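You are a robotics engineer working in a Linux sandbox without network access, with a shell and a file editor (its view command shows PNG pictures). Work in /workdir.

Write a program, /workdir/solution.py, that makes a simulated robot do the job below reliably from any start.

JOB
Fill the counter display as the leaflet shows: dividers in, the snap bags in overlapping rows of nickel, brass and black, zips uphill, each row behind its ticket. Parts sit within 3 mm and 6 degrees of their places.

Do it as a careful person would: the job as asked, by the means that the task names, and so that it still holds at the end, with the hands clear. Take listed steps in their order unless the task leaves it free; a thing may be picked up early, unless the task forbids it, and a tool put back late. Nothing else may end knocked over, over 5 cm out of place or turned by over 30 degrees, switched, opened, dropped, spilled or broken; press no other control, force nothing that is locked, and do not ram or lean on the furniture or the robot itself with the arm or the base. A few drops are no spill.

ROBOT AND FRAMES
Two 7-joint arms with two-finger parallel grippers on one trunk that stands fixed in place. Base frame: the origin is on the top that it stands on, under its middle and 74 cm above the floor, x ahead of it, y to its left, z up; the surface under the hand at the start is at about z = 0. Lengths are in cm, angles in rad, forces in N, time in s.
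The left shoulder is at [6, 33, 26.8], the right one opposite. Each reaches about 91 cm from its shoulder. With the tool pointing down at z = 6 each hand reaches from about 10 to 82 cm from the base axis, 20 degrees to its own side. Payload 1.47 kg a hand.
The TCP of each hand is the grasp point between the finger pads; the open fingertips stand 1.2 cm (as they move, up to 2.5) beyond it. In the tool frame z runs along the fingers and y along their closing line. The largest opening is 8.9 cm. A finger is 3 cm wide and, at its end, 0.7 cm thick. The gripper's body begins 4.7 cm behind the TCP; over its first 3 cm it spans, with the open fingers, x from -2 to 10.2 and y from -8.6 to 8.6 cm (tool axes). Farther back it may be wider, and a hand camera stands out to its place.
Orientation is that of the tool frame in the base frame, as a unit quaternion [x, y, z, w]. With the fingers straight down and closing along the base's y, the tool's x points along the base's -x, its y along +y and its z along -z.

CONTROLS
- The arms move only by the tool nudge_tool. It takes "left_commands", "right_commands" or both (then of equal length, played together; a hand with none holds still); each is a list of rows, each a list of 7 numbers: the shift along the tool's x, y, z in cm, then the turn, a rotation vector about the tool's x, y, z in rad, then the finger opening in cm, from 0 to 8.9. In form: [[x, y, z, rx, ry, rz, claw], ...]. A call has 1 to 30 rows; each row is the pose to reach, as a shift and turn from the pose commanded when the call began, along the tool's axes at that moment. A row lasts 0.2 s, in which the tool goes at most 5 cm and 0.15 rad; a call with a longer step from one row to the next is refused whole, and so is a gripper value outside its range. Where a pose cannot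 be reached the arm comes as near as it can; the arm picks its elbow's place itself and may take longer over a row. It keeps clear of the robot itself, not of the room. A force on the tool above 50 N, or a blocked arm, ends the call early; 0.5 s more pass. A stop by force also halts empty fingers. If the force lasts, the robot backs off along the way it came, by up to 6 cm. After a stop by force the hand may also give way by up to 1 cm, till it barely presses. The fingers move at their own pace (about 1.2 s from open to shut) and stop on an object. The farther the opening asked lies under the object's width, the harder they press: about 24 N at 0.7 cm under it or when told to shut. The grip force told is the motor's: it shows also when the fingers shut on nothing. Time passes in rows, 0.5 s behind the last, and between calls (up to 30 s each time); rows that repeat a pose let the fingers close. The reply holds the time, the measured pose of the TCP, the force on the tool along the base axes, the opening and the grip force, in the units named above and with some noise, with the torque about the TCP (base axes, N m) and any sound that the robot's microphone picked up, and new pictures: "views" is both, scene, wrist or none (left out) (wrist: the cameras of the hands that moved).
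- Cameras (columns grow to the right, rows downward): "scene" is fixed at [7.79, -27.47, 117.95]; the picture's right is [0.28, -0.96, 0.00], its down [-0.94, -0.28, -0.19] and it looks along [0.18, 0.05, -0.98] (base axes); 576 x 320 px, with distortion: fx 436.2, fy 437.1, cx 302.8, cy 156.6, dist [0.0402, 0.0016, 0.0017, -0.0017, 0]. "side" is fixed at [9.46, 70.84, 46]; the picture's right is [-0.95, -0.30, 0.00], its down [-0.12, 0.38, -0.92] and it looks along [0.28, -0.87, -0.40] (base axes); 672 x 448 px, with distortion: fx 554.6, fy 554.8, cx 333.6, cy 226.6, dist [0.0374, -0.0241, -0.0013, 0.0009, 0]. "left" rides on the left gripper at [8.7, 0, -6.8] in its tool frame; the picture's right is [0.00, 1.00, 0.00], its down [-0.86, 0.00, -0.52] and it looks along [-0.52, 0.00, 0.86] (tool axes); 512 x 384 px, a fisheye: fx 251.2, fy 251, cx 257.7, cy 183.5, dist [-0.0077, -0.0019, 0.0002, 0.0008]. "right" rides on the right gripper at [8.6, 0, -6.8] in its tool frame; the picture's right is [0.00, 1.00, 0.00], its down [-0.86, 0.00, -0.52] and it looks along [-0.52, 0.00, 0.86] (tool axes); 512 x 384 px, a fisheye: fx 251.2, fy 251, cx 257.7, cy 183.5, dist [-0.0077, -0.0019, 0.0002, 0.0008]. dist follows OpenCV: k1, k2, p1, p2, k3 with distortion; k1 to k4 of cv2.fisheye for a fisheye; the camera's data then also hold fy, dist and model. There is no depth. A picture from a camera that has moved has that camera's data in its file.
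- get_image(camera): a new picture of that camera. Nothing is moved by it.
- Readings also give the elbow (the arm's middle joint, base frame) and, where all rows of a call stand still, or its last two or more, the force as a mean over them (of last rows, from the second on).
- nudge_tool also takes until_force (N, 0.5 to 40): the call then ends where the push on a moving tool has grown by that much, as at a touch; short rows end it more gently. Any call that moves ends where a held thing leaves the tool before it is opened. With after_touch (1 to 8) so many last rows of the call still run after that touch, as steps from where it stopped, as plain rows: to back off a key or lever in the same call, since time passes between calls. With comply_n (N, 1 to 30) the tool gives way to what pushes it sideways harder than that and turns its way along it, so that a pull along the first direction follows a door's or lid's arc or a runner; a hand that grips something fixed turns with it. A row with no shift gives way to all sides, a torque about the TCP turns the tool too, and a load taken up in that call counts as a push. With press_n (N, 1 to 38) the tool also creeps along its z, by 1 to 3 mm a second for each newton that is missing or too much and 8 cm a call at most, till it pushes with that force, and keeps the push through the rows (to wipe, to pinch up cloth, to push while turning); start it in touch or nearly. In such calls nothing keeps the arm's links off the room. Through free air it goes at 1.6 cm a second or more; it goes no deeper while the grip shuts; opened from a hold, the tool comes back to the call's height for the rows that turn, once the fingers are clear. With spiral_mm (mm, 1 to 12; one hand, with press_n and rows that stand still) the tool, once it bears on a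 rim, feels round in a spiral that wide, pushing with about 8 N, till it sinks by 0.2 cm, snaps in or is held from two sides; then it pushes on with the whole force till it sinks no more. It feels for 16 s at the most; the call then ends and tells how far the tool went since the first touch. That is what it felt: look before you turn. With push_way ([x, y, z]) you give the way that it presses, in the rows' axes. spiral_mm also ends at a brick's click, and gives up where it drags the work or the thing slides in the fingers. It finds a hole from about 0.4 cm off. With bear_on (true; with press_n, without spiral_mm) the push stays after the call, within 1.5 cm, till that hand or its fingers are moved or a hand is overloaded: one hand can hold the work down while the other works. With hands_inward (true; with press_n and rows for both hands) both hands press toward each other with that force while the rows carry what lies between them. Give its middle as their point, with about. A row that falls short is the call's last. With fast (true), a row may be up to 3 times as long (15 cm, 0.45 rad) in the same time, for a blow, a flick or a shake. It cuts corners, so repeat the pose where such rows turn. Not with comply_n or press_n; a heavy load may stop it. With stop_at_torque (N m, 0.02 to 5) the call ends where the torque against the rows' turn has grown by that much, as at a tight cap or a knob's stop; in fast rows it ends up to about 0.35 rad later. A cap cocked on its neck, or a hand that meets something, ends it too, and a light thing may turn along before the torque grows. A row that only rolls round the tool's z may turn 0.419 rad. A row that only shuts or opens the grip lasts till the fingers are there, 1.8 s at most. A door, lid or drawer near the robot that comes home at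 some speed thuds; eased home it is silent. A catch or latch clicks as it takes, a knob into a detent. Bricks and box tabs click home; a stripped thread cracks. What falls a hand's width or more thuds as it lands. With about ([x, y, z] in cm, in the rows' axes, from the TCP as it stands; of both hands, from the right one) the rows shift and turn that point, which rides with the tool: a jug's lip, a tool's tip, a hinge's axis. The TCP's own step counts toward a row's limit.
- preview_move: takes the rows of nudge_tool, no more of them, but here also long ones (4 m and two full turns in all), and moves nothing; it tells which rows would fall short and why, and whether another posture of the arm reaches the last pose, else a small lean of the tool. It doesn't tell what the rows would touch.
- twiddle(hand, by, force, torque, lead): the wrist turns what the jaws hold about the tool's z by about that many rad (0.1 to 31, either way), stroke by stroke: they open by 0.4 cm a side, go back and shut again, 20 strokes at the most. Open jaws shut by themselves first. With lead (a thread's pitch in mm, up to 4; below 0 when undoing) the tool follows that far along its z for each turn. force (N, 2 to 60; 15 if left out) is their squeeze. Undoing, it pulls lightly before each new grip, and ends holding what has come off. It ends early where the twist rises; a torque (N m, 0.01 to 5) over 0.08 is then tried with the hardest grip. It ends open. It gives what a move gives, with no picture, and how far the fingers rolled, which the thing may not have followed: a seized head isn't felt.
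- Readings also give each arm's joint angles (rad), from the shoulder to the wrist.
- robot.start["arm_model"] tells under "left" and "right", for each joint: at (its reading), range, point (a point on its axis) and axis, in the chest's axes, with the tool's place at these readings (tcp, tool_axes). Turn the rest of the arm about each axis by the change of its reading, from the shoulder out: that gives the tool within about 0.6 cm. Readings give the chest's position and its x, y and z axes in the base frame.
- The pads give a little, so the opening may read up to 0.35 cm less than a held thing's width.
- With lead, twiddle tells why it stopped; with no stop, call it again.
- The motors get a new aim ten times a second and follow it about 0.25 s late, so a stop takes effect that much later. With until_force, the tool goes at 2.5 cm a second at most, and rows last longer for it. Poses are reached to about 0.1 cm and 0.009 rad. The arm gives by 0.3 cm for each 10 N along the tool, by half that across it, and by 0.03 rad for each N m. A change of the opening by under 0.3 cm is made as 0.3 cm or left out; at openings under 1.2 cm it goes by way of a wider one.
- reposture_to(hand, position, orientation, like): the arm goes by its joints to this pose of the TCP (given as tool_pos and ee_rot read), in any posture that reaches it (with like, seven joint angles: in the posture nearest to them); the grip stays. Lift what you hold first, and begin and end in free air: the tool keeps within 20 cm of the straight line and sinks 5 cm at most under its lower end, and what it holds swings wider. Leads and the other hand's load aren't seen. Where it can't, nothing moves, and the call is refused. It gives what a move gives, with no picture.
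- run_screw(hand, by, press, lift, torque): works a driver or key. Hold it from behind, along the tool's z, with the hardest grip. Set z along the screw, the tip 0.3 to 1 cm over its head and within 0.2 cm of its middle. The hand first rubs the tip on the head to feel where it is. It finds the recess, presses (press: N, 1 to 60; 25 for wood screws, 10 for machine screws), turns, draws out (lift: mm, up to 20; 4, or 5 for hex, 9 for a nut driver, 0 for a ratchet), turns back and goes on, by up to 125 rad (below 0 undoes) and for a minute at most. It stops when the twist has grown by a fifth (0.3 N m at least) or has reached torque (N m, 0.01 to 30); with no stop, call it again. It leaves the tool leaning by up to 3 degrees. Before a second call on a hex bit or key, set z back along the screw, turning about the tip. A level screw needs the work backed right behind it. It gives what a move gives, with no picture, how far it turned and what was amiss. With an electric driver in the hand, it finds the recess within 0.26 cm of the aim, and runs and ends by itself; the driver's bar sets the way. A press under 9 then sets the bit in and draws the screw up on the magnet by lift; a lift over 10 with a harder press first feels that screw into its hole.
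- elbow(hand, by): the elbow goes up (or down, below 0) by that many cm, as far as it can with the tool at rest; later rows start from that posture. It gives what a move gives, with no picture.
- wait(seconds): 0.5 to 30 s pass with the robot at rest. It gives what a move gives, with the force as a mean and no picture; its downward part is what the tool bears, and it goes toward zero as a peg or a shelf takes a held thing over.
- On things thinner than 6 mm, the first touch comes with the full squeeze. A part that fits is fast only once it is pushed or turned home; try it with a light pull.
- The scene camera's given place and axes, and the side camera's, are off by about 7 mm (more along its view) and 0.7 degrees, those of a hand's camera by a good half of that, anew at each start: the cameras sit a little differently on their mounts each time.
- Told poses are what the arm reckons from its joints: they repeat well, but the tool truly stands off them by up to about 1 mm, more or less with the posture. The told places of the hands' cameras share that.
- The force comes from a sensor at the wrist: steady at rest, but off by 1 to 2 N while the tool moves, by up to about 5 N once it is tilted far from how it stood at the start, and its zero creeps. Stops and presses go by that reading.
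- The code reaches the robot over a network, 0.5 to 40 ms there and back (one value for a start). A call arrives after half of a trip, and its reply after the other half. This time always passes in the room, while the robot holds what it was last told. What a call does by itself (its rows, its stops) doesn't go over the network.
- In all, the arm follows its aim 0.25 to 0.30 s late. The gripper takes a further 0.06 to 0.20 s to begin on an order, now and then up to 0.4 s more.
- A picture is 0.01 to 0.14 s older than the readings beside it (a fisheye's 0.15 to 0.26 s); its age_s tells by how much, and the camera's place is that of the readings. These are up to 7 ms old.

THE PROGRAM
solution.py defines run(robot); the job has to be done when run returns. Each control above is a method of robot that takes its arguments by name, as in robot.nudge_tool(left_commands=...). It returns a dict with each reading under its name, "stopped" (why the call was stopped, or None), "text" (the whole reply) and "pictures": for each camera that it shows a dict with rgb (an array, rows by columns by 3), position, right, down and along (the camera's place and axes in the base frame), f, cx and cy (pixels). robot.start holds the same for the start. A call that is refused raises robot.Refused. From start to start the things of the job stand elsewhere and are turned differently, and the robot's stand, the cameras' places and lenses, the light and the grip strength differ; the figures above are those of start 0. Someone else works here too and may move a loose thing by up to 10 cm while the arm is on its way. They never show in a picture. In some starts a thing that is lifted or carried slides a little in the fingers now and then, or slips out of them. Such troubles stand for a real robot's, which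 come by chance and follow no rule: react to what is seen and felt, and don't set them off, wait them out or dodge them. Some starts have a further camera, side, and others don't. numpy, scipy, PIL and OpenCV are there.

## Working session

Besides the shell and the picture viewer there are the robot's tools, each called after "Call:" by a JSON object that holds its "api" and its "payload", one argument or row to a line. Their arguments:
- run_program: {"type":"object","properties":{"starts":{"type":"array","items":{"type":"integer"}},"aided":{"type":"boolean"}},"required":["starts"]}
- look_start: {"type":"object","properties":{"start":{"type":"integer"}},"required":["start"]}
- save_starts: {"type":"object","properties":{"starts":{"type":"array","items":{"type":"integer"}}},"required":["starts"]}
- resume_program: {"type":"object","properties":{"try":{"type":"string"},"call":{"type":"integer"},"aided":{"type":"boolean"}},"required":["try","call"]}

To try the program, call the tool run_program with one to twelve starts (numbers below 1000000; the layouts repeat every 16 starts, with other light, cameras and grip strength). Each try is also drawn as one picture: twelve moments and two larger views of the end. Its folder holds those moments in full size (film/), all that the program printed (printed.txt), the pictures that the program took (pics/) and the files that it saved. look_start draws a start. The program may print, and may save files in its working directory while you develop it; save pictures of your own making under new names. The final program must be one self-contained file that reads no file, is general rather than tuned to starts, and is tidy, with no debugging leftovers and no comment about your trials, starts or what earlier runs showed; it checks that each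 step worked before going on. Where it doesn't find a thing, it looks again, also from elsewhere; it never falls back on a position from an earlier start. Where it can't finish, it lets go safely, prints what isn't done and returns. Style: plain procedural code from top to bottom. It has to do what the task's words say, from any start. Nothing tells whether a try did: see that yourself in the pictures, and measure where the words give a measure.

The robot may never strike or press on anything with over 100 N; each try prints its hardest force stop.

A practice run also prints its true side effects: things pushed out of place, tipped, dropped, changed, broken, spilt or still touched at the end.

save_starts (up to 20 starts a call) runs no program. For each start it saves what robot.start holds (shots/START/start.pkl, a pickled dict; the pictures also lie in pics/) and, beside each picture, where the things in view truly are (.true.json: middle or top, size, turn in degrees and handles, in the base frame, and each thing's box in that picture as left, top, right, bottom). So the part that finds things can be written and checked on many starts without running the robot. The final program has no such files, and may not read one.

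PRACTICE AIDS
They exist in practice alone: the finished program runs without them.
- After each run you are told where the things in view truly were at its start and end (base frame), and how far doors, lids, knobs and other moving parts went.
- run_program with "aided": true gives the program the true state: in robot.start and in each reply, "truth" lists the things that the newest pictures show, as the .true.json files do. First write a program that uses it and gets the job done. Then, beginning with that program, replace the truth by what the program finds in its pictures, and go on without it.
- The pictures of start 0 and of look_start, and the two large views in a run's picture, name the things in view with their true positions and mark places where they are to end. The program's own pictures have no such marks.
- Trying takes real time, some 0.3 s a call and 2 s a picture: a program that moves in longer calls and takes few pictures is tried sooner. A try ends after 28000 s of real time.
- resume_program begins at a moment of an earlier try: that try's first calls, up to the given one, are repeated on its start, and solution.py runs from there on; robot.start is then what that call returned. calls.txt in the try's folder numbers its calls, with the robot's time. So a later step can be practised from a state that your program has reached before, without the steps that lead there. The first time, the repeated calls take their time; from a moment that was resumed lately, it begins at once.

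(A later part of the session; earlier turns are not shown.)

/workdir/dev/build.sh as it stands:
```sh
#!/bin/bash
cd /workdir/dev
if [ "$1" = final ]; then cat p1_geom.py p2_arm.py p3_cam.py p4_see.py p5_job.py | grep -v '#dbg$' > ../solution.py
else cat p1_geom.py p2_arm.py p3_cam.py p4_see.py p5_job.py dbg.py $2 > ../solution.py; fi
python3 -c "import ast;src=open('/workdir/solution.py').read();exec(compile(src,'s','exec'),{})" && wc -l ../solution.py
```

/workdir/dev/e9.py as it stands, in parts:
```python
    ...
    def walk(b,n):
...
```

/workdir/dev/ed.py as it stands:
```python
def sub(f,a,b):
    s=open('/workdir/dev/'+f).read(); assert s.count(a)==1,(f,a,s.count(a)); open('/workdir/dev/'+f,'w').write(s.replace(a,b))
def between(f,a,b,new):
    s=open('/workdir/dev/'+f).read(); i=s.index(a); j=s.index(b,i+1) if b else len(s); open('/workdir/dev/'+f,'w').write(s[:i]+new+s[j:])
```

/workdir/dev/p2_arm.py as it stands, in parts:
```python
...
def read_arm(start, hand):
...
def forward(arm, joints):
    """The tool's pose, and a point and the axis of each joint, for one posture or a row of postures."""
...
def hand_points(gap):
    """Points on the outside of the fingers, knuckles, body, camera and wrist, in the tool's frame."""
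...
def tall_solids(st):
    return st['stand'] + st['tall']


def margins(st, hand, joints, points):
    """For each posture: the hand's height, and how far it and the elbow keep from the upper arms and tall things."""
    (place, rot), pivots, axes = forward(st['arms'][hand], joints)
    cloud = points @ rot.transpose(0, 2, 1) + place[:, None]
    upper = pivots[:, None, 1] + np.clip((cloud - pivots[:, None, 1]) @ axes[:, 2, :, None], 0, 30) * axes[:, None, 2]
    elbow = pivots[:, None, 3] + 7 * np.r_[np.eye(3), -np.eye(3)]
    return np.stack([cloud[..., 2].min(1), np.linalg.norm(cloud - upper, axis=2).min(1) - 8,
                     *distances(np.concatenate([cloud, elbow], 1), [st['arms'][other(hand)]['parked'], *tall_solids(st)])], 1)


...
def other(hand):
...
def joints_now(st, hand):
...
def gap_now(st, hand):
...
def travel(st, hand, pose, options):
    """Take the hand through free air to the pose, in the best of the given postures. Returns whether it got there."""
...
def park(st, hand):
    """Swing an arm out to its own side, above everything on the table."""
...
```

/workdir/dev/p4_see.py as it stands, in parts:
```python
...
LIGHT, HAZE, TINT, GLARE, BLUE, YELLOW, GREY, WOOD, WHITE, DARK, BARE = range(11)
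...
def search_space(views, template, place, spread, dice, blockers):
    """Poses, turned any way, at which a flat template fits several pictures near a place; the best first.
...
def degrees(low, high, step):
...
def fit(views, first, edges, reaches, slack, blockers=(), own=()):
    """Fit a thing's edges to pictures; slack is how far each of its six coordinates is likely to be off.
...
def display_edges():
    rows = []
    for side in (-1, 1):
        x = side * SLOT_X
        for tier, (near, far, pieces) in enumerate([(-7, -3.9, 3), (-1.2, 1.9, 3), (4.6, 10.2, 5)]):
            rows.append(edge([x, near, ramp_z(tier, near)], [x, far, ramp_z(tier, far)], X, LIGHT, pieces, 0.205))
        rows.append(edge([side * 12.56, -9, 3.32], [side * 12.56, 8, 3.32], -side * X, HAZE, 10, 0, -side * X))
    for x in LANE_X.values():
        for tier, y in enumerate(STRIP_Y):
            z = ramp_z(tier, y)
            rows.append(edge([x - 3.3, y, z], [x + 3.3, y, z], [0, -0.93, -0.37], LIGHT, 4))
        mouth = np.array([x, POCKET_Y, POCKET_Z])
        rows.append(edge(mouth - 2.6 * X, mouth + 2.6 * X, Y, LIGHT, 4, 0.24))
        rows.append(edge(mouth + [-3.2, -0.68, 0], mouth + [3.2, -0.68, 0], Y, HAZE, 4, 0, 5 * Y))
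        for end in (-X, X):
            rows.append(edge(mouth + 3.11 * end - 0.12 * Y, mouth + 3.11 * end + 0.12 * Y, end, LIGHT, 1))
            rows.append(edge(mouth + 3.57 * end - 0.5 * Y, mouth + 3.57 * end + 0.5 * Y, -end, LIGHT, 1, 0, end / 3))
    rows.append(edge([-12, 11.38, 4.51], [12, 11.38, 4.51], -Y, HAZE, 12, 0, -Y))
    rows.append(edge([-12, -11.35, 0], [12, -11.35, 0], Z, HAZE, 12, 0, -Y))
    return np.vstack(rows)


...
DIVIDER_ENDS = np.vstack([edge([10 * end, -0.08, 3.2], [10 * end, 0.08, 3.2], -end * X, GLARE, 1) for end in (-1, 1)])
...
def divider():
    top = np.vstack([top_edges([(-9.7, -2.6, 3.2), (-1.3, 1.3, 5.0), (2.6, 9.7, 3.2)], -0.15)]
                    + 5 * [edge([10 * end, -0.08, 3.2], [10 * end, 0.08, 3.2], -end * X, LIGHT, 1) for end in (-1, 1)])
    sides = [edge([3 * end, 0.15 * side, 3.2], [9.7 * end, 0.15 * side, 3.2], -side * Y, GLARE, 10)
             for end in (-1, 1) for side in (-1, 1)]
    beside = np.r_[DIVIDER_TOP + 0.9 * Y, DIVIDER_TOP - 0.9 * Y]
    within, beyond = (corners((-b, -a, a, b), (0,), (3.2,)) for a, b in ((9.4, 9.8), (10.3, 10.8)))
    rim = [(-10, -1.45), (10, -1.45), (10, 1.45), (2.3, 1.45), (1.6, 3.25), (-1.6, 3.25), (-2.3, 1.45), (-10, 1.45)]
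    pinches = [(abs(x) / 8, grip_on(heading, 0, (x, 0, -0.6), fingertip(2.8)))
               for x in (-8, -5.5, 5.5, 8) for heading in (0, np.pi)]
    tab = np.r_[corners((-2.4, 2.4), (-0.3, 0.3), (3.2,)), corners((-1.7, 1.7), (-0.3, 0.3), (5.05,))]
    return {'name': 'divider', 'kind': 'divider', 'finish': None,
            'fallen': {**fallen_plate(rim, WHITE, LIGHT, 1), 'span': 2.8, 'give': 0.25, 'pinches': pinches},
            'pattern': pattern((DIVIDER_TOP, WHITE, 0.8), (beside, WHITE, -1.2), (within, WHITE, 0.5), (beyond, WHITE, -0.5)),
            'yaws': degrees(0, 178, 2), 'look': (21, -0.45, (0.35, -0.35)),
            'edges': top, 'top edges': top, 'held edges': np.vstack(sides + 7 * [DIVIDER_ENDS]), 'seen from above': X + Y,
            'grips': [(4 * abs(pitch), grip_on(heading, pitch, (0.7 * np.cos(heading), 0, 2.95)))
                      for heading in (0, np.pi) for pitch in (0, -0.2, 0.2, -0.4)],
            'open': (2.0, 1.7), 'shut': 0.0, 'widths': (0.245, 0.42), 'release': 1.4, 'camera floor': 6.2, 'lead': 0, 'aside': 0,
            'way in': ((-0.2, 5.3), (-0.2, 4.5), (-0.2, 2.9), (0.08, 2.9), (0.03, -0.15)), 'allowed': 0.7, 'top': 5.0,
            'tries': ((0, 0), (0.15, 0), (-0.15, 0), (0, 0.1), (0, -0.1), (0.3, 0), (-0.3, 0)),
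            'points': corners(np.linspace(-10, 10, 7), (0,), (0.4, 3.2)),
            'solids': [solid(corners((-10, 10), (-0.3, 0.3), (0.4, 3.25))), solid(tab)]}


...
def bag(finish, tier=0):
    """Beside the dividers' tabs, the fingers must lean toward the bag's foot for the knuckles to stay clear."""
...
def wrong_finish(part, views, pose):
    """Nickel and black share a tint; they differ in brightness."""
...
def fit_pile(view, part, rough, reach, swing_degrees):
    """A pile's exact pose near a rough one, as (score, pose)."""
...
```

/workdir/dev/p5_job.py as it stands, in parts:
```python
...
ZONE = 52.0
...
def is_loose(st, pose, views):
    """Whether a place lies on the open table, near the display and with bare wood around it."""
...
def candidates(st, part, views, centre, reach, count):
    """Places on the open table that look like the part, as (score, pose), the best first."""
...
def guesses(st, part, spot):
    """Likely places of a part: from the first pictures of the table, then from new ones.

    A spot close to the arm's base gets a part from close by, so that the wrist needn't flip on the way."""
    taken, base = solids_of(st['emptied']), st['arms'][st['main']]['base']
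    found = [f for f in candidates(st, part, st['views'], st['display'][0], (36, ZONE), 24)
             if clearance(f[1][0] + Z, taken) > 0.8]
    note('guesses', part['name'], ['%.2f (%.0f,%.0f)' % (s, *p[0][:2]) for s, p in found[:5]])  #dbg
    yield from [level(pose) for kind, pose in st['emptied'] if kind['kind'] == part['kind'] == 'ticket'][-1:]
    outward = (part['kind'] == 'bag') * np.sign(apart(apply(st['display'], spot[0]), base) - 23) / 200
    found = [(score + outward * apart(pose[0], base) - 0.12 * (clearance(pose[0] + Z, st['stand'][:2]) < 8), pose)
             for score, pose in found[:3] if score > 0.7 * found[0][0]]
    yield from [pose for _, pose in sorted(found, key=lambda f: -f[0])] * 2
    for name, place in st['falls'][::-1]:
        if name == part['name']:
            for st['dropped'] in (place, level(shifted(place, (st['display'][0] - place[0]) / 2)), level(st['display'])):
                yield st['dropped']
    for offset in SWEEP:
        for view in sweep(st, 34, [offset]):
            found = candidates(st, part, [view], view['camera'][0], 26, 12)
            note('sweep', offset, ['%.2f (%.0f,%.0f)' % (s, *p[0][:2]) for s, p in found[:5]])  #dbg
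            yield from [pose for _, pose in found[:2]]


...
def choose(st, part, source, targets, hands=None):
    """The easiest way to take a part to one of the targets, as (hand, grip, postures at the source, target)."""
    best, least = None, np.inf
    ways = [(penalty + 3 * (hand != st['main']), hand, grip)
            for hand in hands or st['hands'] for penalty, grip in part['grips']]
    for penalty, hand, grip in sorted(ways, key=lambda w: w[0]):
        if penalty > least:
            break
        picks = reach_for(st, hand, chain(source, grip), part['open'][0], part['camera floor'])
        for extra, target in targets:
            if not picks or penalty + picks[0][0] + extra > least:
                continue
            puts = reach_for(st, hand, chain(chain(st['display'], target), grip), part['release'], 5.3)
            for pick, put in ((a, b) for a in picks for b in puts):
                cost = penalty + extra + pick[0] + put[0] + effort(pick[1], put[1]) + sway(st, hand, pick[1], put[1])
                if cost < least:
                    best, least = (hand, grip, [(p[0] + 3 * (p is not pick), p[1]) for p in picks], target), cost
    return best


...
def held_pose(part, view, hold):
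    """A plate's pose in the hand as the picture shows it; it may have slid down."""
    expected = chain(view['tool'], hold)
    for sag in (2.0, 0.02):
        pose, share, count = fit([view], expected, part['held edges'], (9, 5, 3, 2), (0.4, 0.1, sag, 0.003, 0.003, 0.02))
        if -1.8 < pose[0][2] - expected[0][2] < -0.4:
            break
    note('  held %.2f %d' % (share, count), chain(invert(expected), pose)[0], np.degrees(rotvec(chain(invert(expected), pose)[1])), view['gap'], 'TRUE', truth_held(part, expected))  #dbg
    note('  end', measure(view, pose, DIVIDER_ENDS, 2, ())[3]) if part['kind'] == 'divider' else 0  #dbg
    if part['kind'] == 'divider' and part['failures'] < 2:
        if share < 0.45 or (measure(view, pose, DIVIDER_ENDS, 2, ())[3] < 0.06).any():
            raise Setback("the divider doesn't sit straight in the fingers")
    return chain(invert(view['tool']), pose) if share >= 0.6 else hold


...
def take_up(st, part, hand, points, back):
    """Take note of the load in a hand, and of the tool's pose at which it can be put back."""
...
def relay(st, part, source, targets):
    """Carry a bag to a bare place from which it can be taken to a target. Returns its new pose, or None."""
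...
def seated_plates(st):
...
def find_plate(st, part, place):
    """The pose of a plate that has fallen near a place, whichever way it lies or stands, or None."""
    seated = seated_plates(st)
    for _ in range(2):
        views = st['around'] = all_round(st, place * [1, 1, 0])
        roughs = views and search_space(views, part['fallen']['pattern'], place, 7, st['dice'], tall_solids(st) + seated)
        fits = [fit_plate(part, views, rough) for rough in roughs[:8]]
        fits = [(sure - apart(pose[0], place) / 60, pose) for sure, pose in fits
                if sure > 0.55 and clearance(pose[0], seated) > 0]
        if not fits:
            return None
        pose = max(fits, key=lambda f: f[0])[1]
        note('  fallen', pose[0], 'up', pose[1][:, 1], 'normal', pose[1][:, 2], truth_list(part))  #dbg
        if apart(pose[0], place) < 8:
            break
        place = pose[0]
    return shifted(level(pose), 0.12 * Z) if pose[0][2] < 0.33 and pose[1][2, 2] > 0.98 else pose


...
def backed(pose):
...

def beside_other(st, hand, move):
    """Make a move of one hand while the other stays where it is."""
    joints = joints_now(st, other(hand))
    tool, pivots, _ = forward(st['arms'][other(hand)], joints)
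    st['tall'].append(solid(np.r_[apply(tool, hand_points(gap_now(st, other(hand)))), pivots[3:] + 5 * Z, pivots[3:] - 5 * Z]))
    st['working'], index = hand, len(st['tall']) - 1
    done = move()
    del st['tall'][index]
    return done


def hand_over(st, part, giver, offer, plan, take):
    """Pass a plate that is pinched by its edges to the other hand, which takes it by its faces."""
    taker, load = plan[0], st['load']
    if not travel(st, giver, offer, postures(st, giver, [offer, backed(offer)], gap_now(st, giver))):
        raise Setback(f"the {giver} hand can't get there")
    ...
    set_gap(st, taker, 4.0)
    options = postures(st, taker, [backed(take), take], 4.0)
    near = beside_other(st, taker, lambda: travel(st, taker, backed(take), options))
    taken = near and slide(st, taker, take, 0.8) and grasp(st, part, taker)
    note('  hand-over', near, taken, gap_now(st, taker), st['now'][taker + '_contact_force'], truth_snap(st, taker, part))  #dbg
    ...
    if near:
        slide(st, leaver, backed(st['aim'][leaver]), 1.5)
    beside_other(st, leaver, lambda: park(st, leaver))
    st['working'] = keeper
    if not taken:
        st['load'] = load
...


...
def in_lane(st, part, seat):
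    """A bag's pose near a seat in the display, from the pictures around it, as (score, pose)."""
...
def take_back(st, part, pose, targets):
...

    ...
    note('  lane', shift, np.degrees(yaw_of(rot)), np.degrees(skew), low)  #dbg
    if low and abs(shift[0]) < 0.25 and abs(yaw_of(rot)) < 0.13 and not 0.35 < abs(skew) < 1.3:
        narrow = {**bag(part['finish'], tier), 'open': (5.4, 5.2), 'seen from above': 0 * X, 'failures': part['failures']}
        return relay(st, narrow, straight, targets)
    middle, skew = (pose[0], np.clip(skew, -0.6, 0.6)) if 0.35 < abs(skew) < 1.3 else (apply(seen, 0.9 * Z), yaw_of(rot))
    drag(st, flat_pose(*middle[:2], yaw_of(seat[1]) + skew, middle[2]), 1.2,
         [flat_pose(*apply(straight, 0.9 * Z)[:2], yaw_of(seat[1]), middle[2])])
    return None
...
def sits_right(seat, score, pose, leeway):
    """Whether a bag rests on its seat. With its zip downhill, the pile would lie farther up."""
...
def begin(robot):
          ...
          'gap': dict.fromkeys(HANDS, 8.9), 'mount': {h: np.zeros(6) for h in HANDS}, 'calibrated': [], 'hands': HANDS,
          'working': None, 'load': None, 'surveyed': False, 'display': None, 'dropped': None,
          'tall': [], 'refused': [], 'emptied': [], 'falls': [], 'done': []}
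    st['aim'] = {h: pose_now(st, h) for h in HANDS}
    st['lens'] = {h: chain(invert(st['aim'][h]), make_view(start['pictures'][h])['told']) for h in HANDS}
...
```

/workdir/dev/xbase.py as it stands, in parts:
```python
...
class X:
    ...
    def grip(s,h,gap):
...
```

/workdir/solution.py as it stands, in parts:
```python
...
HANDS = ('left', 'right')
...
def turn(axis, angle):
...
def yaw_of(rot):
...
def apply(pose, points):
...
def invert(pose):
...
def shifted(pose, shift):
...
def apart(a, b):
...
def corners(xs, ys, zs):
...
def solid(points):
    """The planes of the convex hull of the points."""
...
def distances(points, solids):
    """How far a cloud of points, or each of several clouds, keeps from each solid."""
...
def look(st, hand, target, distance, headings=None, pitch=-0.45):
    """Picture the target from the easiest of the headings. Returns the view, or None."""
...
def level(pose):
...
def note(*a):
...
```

```bash
cd /workdir/dev; cat > e36.py <<'E'
from ed import *
sub('p5_job.py', """            for st['dropped'] in (place, level(shifted(place, (st['display'][0] - place[0]) / 2)), level(st['display'])):
                yield st['dropped']
""", """            for guess in (place, level(shifted(place, (st['display'][0] - place[0]) / 2)), level(st['display'])):
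                st['dropped'] = guess
                yield guess
""")
between('p5_job.py', "def beside_other(st, hand, move):", "def hand_over(", '''def work_beside(st, hand):
    """Let one hand work while the other stays where it is, as an obstacle."""
    tool, pivots, _ = forward(st['arms'][other(hand)], joints_now(st, other(hand)))
    points = apply(tool, hand_points(gap_now(st, other(hand))))
    st['working'], st['partner'] = hand, [solid(np.r_[points, pivots[3:] + 5 * Z, pivots[3:] - 5 * Z])]


''')
sub('p5_job.py', """    near = beside_other(st, taker, lambda: travel(st, taker, backed(take), options))
""", """    work_beside(st, taker)
    near = travel(st, taker, backed(take), options)
""")
sub('p5_job.py', """    beside_other(st, leaver, lambda: park(st, leaver))
    st['working'] = keeper
""", """    work_beside(st, leaver)
    park(st, leaver)
    st['working'], st['partner'] = keeper, []
""")
sub('p2_arm.py', "return st['stand'] + st['tall']", "return st['stand'] + st['tall'] + st['partner']")
sub('p5_job.py', "'tall': [], 'refused': []", "'tall': [], 'partner': [], 'refused': []")
E
python e36.py; grep -n "def between" -A8 ed.py; grep -n "def work_beside" -B3 -A12 p5_job.py; ./build.sh final; awk 'length>120{n++} END{print n}' ../solution.py;  awk 'length>120{print FNR": "length}' ../solution.py | tr '\n' ' '
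cat > lint.py <<'E'
import ast,re,collections
src=open('/workdir/solution.py').read(); tree=ast.parse(src)
names=collections.Counter(n.id for n in ast.walk(tree) if isinstance(n,ast.Name) and isinstance(n.ctx,ast.Load))
for n in tree.body:
    if isinstance(n,ast.FunctionDef) and not names[n.name] and n.name!='run': print('unused def',n.name)
    if isinstance(n,ast.Assign):
        for t in ast.walk(n):
            if isinstance(t,ast.Name) and isinstance(t.ctx,ast.Store) and not names[t.id]: print('unused const',t.id)
    if isinstance(n,(ast.Import,ast.ImportFrom)):
        for a in n.names:
            if not names[a.asname or a.name]: print('unused import',a.name)
    if isinstance(n,ast.FunctionDef):
        loads={x.id for x in ast.walk(n) if isinstance(x,ast.Name) and isinstance(x.ctx,ast.Load)}
        stores={x.id for x in ast.walk(n) if isinstance(x,ast.Name) and isinstance(x.ctx,ast.Store)}|{a.arg for a in n.args.args}
        for s in stores-loads-{'_'}: print('unused local',n.name,s)
keys=collections.Counter(c.value for c in ast.walk(tree) if isinstance(c,ast.Constant) and isinstance(c.value,str) and len(c.value)<18)
print('once:',[k for k,v in keys.items() if v==1])
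import builtins
defined={n.name for n in ast.walk(tree) if isinstance(n,(ast.FunctionDef,ast.ClassDef))}|{x.id for x in ast.walk(tree) if isinstance(x,ast.Name) and isinstance(x.ctx,ast.Store)}|{a.arg for a in ast.walk(tree) if isinstance(a,ast.arg)}|{a.asname or a.name for a in ast.walk(tree) if isinstance(a,ast.alias)}|set(dir(builtins))|{h.name for h in ast.walk(tree) if isinstance(h,ast.ExceptHandler)}
print('undefined:',set(names)-defined)
E
python lint.py
```

```text
3:def between(f,a,b,new):
4-    s=open('/workdir/dev/'+f).read(); i=s.index(a); j=s.index(b,i+1) if b else len(s); open('/workdir/dev/'+f,'w').write(s[:i]+new+s[j:])
620-    return best
621-
622-
623:def work_beside(st, hand):
624-    """Let one hand work while the other stays where it is, as an obstacle."""
625-    tool, pivots, _ = forward(st['arms'][other(hand)], joints_now(st, other(hand)))
626-    points = apply(tool, hand_points(gap_now(st, other(hand))))
627-    st['working'], st['partner'] = hand, [solid(np.r_[points, pivots[3:] + 5 * Z, pivots[3:] - 5 * Z])]
628-
629-
630-def hand_over(st, part, giver, offer, plan, take):
631-    """Pass a plate that is pinched by its edges to the other hand, which takes it by its faces."""
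632-    taker, load = plan[0], st['load']
633-    if not travel(st, giver, offer, postures(st, giver, [offer, backed(offer)], gap_now(st, giver))):
634-        raise Setback(f"the {giver} hand can't get there")
635-    st['load'], st['dropped'] = None, flat_pose(*offer[0][:2], 0)
1841 ../solution.py
29
241: 126 525: 122 777: 126 824: 123 863: 126 865: 122 868: 129 898: 132 899: 126 917: 130 966: 121 1051: 123 1068: 121 1107: 123 1130: 122 1227: 121 1279: 123 1302: 123 1447: 122 1460: 126 1474: 121 1501: 125 1554: 122 1567: 121 1671: 122 1673: 121 1714: 126 1732: 125 1806: 121 unused local held_pose count
once: ['fall short', 'arm_model', 'point', '_finger_gap', 'text', ' ticket', ' bag', 'the fallen ', ' is out of reach', 'no ', 'chest position', 'axis', 'tcp', 'at', '_joint angles', 'position', 'model', 'soft_l1', ' has fallen over', ' over', 'Not finished:', 'Not in place:', 'chest axes', '_tool_pos', '', 'fy', 'cx', 'cy', ', ', '_ee_rot', 'down', 'along', 'tool_axes']
undefined: set()
```

```bash
cd /workdir/dev; for f in p1_geom.py p2_arm.py p3_cam.py p4_see.py p5_job.py; do grep -v '#dbg$' $f | awk -v f=$f 'length>120{print f": "$0}'; done
```

```text
p2_arm.py:                      *distances(np.concatenate([cloud, elbow], 1), [st['arms'][other(hand)]['parked'], *tall_solids(st)])], 1)
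p4_see.py:     """The picture's colours, judged against the wood (its warmest common tint) so that light and colour cast drop out."""
p4_see.py:     """Search a picture for the display; once it has parts in it, it is taken to face as before. Returns its pose, or None."""
p4_see.py: TICKET_AROUND = np.r_[corners(np.linspace(-2.6, 2.6, 5), (-1.2, 1.2), (3.1,)), corners((-3.7, 3.7), (0,), (2.4, 3.1, 3.8))]
p4_see.py:             'pattern': pattern((DIVIDER_TOP, WHITE, 0.8), (beside, WHITE, -1.2), (within, WHITE, 0.5), (beyond, WHITE, -0.5)),
p4_see.py:             'edges': top, 'top edges': top, 'held edges': np.vstack(sides + 7 * [DIVIDER_ENDS]), 'seen from above': X + Y,
p4_see.py:             'open': (2.0, 1.7), 'shut': 0.0, 'widths': (0.245, 0.42), 'release': 1.4, 'camera floor': 6.2, 'lead': 0, 'aside': 0,
p4_see.py:             'open': (2.0, 1.6), 'shut': 0.0, 'widths': (0.12, 0.255), 'release': 1.3, 'camera floor': 5.6, 'lead': 0, 'aside': -1.6,
p4_see.py:             'way in': ((-1.6, 4.0), (0, 1.8), (0, -0.1)), 'allowed': 0.55, 'top': 4.0, 'tries': ((0, 0), (0.2, 0), (-0.2, 0)),
p4_see.py:             'open': (6.8, 5.7), 'shut': 4.15, 'widths': (4.35, 5.4), 'release': 5.4, 'camera floor': 6.2, 'lead': 1.0, 'aside': 0,
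p4_see.py:     pose, share, count = fit(views, rough, edges, (7, 4, 2) if upright else (4, 3, 2), (0.3, 0.5, 0.3, 0.15, 0.08, 0.08))
p5_job.py:     st['tall'] += [solid(corners((20, 100), beyond[0][1] + side * np.array([ZONE + 3, 160]), (0, 28))) for side in (-1, 1)]
p5_job.py:     found = [(score - 0.3 * wrong_finish(part, views, pose), pose) for score, pose in found if is_loose(st, pose, views)]
p5_job.py:     for _, rough in sorted(candidates(st, part, [view], near, 16, 10), key=lambda f: apart(f[1][0], near) / 40 - f[0])[:3]:
p5_job.py:             if max(ahead, behind) > max(0.012, 2.5 * min(ahead, behind)) and fit_pile(view, part, pose, 0.1, 0)[0] > 0.48:
p5_job.py:         pose, share, count = fit([view], expected, part['held edges'], (9, 5, 3, 2), (0.4, 0.1, sag, 0.003, 0.003, 0.02))
p5_job.py:     """Hold a part over its target and picture both, then from the lower heights. Returns the tool's pose at the target."""
p5_job.py:     """Press on a plate with one fingertip, which just touches it at the given pose. Returns how far it stands too high."""
p5_job.py:         for pose in search_space(st['around'], part['fallen']['pattern'], rough[0], 1.2, st['dice'], tall_solids(st))[:1]:
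p5_job.py:             sides = [look(st, hand, place + 2 * Z, 25, side * np.pi / 2 + np.array([0, -0.4, 0.4]), 0.0) for side in range(4)]
p5_job.py:         roughs = views and search_space(views, part['fallen']['pattern'], place, 7, st['dice'], tall_solids(st) + seated)
p5_job.py:     """Places near a lying plate with bare table on the way and beside its edges, the best first; with a turn, if need be."""
p5_job.py:     take_up(st, {**part, 'release': span + 1.0}, hand, apply(invert(grip), part['fallen']['pattern'][0]), st['aim'][hand])
p5_job.py:         plate = np.array([x, y, 16.0]), turn(Z, yaw + np.pi * (giver == 'left')) @ turn(X, np.pi / 4 - grip[1][1, 2] / 3)
p5_job.py:         narrow = {**bag(part['finish'], tier), 'open': (5.4, 5.2), 'seen from above': 0 * X, 'failures': part['failures']}
p5_job.py:     middle, skew = (pose[0], np.clip(skew, -0.6, 0.6)) if 0.35 < abs(skew) < 1.3 else (apply(seen, 0.9 * Z), yaw_of(rot))
p5_job.py:         if np.linalg.norm(fallen[0] - apply(seat, [0, 0.35, 0.9])) < 1.3 and sits_right(seat, *in_lane(st, part, seat), 0.25):
p5_job.py:     """Take a divider or ticket one step on from where it is thought to be. Returns the target that it is now on, or None."""
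p5_job.py:     st = {'robot': robot, 'now': start, 'arms': {h: read_arm(start, h) for h in HANDS}, 'dice': np.random.default_rng(0),
```

```bash
cd /workdir/dev; cat > e37.py <<'E'
from ed import *
A,S,J='p2_arm.py','p4_see.py','p5_job.py'
sub(A,"""    return np.stack([cloud[..., 2].min(1), np.linalg.norm(cloud - upper, axis=2).min(1) - 8,
                     *distances(np.concatenate([cloud, elbow], 1), [st['arms'][other(hand)]['parked'], *tall_solids(st)])], 1)
""","""    solids = [st['arms'][other(hand)]['parked'], *tall_solids(st)]
    return np.stack([cloud[..., 2].min(1), np.linalg.norm(cloud - upper, axis=2).min(1) - 8,
                     *distances(np.concatenate([cloud, elbow], 1), solids)], 1)
""")
sub(S,"The picture's colours, judged against the wood (its warmest common tint) so that light and colour cast drop out.",
 "The picture's colours, judged against the wood (its warmest common tint), so that the light drops out.")
sub(S,"Search a picture for the display; once it has parts in it, it is taken to face as before. Returns its pose, or None.",
 "The display's pose in a picture, or None. Once it has parts in it, it is taken to face as before.")
sub(S,"(3.1,)), corners((-3.7, 3.7), (0,), (2.4, 3.1, 3.8))]","(3.1,)),\n                      corners((-3.7, 3.7), (0,), (2.4, 3.1, 3.8))]")
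sub(S,"(beside, WHITE, -1.2), (within, WHITE, 0.5),","(beside, WHITE, -1.2),\n                               (within, WHITE, 0.5),")
sub(S,"""            'yaws': degrees(0, 178, 2), 'look': (21, -0.45, (0.35, -0.35)),
            'edges': top, 'top edges': top, 'held edges': np.vstack(sides + 7 * [DIVIDER_ENDS]), 'seen from above': X + Y,
""","""            'yaws': degrees(0, 178, 2), 'look': (21, -0.45, (0.35, -0.35)), 'seen from above': X + Y,
            'edges': top, 'top edges': top, 'held edges': np.vstack(sides + 7 * [DIVIDER_ENDS]),
""")
sub(S,"""'release': 1.4, 'camera floor': 6.2, 'lead': 0, 'aside': 0,
            'way in': ((-0.2, 5.3), (-0.2, 4.5), (-0.2, 2.9), (0.08, 2.9), (0.03, -0.15)), 'allowed': 0.7, 'top': 5.0,
""","""'release': 1.4, 'camera floor': 6.2,
            'lead': 0, 'aside': 0, 'allowed': 0.7, 'top': 5.0,
            'way in': ((-0.2, 5.3), (-0.2, 4.5), (-0.2, 2.9), (0.08, 2.9), (0.03, -0.15)),
""")
sub(S,"""'release': 1.3, 'camera floor': 5.6, 'lead': 0, 'aside': -1.6,
            'way in': ((-1.6, 4.0), (0, 1.8), (0, -0.1)), 'allowed': 0.55, 'top': 4.0, 'tries':""","""'release': 1.3, 'camera floor': 5.6,
            'lead': 0, 'aside': -1.6, 'allowed': 0.55, 'top': 4.0,
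            'way in': ((-1.6, 4.0), (0, 1.8), (0, -0.1)), 'tries':""")
sub(S,"""'release': 5.4, 'camera floor': 6.2, 'lead': 1.0, 'aside': 0,
            'seen from above': X,""","""'release': 5.4, 'camera floor': 6.2,
            'lead': 1.0, 'aside': 0, 'seen from above': X,""")
sub(S,"""    pose, share, count = fit(views, rough, edges, (7, 4, 2) if upright else (4, 3, 2), (0.3, 0.5, 0.3, 0.15, 0.08, 0.08))
""","""    reaches = (7, 4, 2) if upright else (4, 3, 2)
    pose, share, count = fit(views, rough, edges, reaches, (0.3, 0.5, 0.3, 0.15, 0.08, 0.08))
""")
sub(J,"""    st['tall'] += [solid(corners((20, 100), beyond[0][1] + side * np.array([ZONE + 3, 160]), (0, 28))) for side in (-1, 1)]
""","""    for side in (-1, 1):
        st['tall'].append(solid(corners((20, 100), beyond[0][1] + side * np.array([ZONE + 3, 160]), (0, 28))))
""")
sub(J,"""    found = [(score - 0.3 * wrong_finish(part, views, pose), pose) for score, pose in found if is_loose(st, pose, views)]
""","""    found = [(score - 0.3 * wrong_finish(part, views, pose), pose)
             for score, pose in found if is_loose(st, pose, views)]
""")
sub(J,"""    for _, rough in sorted(candidates(st, part, [view], near, 16, 10), key=lambda f: apart(f[1][0], near) / 40 - f[0])[:3]:
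""","""    found = candidates(st, part, [view], near, 16, 10)
    for _, rough in sorted(found, key=lambda f: apart(f[1][0], near) / 40 - f[0])[:3]:
""")
sub(J,"""            if max(ahead, behind) > max(0.012, 2.5 * min(ahead, behind)) and fit_pile(view, part, pose, 0.1, 0)[0] > 0.48:
""","""            one_flap = max(ahead, behind) > max(0.012, 2.5 * min(ahead, behind))
            if one_flap and fit_pile(view, part, pose, 0.1, 0)[0] > 0.48:
""")
sub(J,"""        pose, share, count = fit([view], expected, part['held edges'], (9, 5, 3, 2), (0.4, 0.1, sag, 0.003, 0.003, 0.02))
""","""        pose, share, _ = fit([view], expected, part['held edges'], (9, 5, 3, 2), (0.4, 0.1, sag, 0.003, 0.003, 0.02))
""")
sub(J,"note('  held %.2f %d' % (share, count)","note('  held %.2f %d' % (share, _)")
sub(J,"Hold a part over its target and picture both, then from the lower heights. Returns the tool's pose at the target.",
 "Picture a part over its target, also from the lower heights. Returns the tool's pose at the target.")
sub(J,"Press on a plate with one fingertip, which just touches it at the given pose. Returns how far it stands too high.",
 "Press on a plate that a fingertip should just touch at this pose. Returns how far it stands too high.")
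sub(J,"""        for pose in search_space(st['around'], part['fallen']['pattern'], rough[0], 1.2, st['dice'], tall_solids(st))[:1]:
""","""        poses = search_space(st['around'], part['fallen']['pattern'], rough[0], 1.2, st['dice'], tall_solids(st))
        for pose in poses[:1]:
""")
sub(J,"""            sides = [look(st, hand, place + 2 * Z, 25, side * np.pi / 2 + np.array([0, -0.4, 0.4]), 0.0) for side in range(4)]
""","""            sides = [look(st, hand, place + 2 * Z, 25, side * np.pi / 2 + np.array([0, -0.4, 0.4]), 0.0)
                     for side in range(4)]
""")
sub(J,"""    seated = seated_plates(st)
    for _ in range(2):
""","""    seated, template = seated_plates(st), part['fallen']['pattern']
    for _ in range(2):
""")
sub(J,"search_space(views, part['fallen']['pattern'], place, 7,","search_space(views, template, place, 7,")
sub(J,"Places near a lying plate with bare table on the way and beside its edges, the best first; with a turn, if need be.",
 "Poses near a lying plate's with bare table on the way and beside its edges, the best first.")
sub(J,"""    take_up(st, {**part, 'release': span + 1.0}, hand, apply(invert(grip), part['fallen']['pattern'][0]), st['aim'][hand])
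""","""    points = apply(invert(grip), part['fallen']['pattern'][0])
    take_up(st, {**part, 'release': span + 1.0}, hand, points, st['aim'][hand])
""")
sub(J,"""    best, least = None, np.inf
    for x, y, yaw in ((x, y, yaw) for x in (32, 40, 25) for y in (0, -10, 10) for yaw in (0, -0.5, 0.5)):
        plate = np.array([x, y, 16.0]), turn(Z, yaw + np.pi * (giver == 'left')) @ turn(X, np.pi / 4 - grip[1][1, 2] / 3)
""","""    best, least, tilt = None, np.inf, turn(X, np.pi / 4 - grip[1][1, 2] / 3)
    for x, y, yaw in product((32, 40, 25), (0, -10, 10), (0, -0.5, 0.5)):
        plate = np.array([x, y, 16.0]), turn(Z, yaw + np.pi * (giver == 'left')) @ tilt
""")
sub(J,"""    if low and abs(shift[0]) < 0.25 and abs(yaw_of(rot)) < 0.13 and not 0.35 < abs(skew) < 1.3:
        narrow = {**bag(part['finish'], tier), 'open': (5.4, 5.2), 'seen from above': 0 * X, 'failures': part['failures']}
        return relay(st, narrow, straight, targets)
    middle, skew = (pose[0], np.clip(skew, -0.6, 0.6)) if 0.35 < abs(skew) < 1.3 else (apply(seen, 0.9 * Z), yaw_of(rot))
""","""    askew = 0.35 < abs(skew) < 1.3
    if low and abs(shift[0]) < 0.25 and abs(yaw_of(rot)) < 0.13 and not askew:
        narrow = {**part, **bag(part['finish'], tier), 'open': (5.4, 5.2), 'seen from above': 0 * X}
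        return relay(st, narrow, straight, targets)
    middle, skew = (pose[0], np.clip(skew, -0.6, 0.6)) if askew else (apply(seen, 0.9 * Z), yaw_of(rot))
""")
sub(J,"""        if np.linalg.norm(fallen[0] - apply(seat, [0, 0.35, 0.9])) < 1.3 and sits_right(seat, *in_lane(st, part, seat), 0.25):
""","""        on_seat = np.linalg.norm(fallen[0] - apply(seat, [0, 0.35, 0.9])) < 1.3
        if on_seat and sits_right(seat, *in_lane(st, part, seat), 0.25):
""")
sub(J,"Take a divider or ticket one step on from where it is thought to be. Returns the target that it is now on, or None.",
 "Take a plate one step on from where it is thought to be. Returns the target that it is now on, or None.")
sub(J,"""'arms': {h: read_arm(start, h) for h in HANDS}, 'dice': np.random.default_rng(0),
          'gap': dict.fromkeys(HANDS, 8.9), 'mount': {h: np.zeros(6) for h in HANDS}, 'calibrated': [], 'hands': HANDS,
""","""'arms': {h: read_arm(start, h) for h in HANDS}, 'hands': HANDS,
          'gap': dict.fromkeys(HANDS, 8.9), 'mount': {h: np.zeros(6) for h in HANDS}, 'calibrated': [],
""")
sub(J,"""'display': None, 'dropped': None,
""","""'display': None, 'dropped': None,
          'dice': np.random.default_rng(0),
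""")
E
python e37.py && ./build.sh final && awk 'length>120{print FNR": "$0}' ../solution.py; python lint.py; tail -42 ../solution.py; grep -c '#' ../solution.py; grep -n '#' ../solution.py | cut -c1-110
```

```text
1857 ../solution.py
once: ['fall short', 'arm_model', 'point', '_finger_gap', 'text', ' ticket', ' bag', 'the fallen ', ' is out of reach', 'no ', 'chest position', 'axis', 'tcp', 'at', '_joint angles', 'position', 'model', 'soft_l1', ' has fallen over', ' over', 'Not finished:', 'Not in place:', 'chest axes', '_tool_pos', '', 'fy', 'cx', 'cy', ', ', '_ee_rot', 'down', 'along', 'tool_axes']
undefined: set()
            raise Setback("a divider stands too high and won't go down")


def begin(robot):
    start = robot.start
    st = {'robot': robot, 'now': start, 'arms': {h: read_arm(start, h) for h in HANDS}, 'hands': HANDS,
          'gap': dict.fromkeys(HANDS, 8.9), 'mount': {h: np.zeros(6) for h in HANDS}, 'calibrated': [],
          'working': None, 'load': None, 'surveyed': False, 'display': None, 'dropped': None,
          'dice': np.random.default_rng(0),
          'tall': [], 'partner': [], 'refused': [], 'emptied': [], 'falls': [], 'done': []}
    st['aim'] = {h: pose_now(st, h) for h in HANDS}
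    st['lens'] = {h: chain(invert(st['aim'][h]), make_view(start['pictures'][h])['told']) for h in HANDS}
    st['stand'] = stand_solids(st)
    return st


def withdraw(st):
    """Put down whatever is still held and take the hand away from the display."""
    try:
        put_back(st)
        if st['working'] and not park(st, st['working']):
            rise(st, st['working'], HIGH)
    except (Setback, st['robot'].Refused) as reason:
        print("The hand can't be taken away:", reason)


def run(robot):
    st = begin(robot)
    dividers = [divider(), divider()]
    bags = [bag(finish, tier) for tier in (2, 1, 0) for finish in FINISHES]
    tickets = [ticket(finish) for finish in ('brass', 'black', 'nickel')]
    try:
        survey(st)
        for part in dividers + bags:
            fill(st, part)
        check_dividers(st)
        for part in tickets:
            fill(st, part)
    except (Setback, robot.Refused) as reason:
        print('Not finished:', reason)
        print('Not in place:', ', '.join(part['name'] for part in (dividers + bags + tickets)[len(st['done']):]))
    withdraw(st)
13
21:# The display.
31:# ---------------------------------------------------------------- geometry
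128:# ---------------------------------------------------------------- arms
134:# Posture families: the joint that is held, its value, a seed for the wrist's bend, and a cost.
418:# ---------------------------------------------------------------- cameras
515:# ---------------------------------------------------------------- finding things in pictures
517:# Layers of a picture: four measures, then colour classes that run from 0 to 1.
716:# ---------------------------------------------------------------- the display and the leaflets
810:# ---------------------------------------------------------------- the parts
988:# ---------------------------------------------------------------- looking around
1167:# ---------------------------------------------------------------- picking and placing
1439:# ---------------------------------------------------------------- things that have fallen
1693:# ---------------------------------------------------------------- the job
```

```bash
cd /workdir; cp solution.py final_v1.py; cp -r dev dev_bak13
```

```text
(no output)
```

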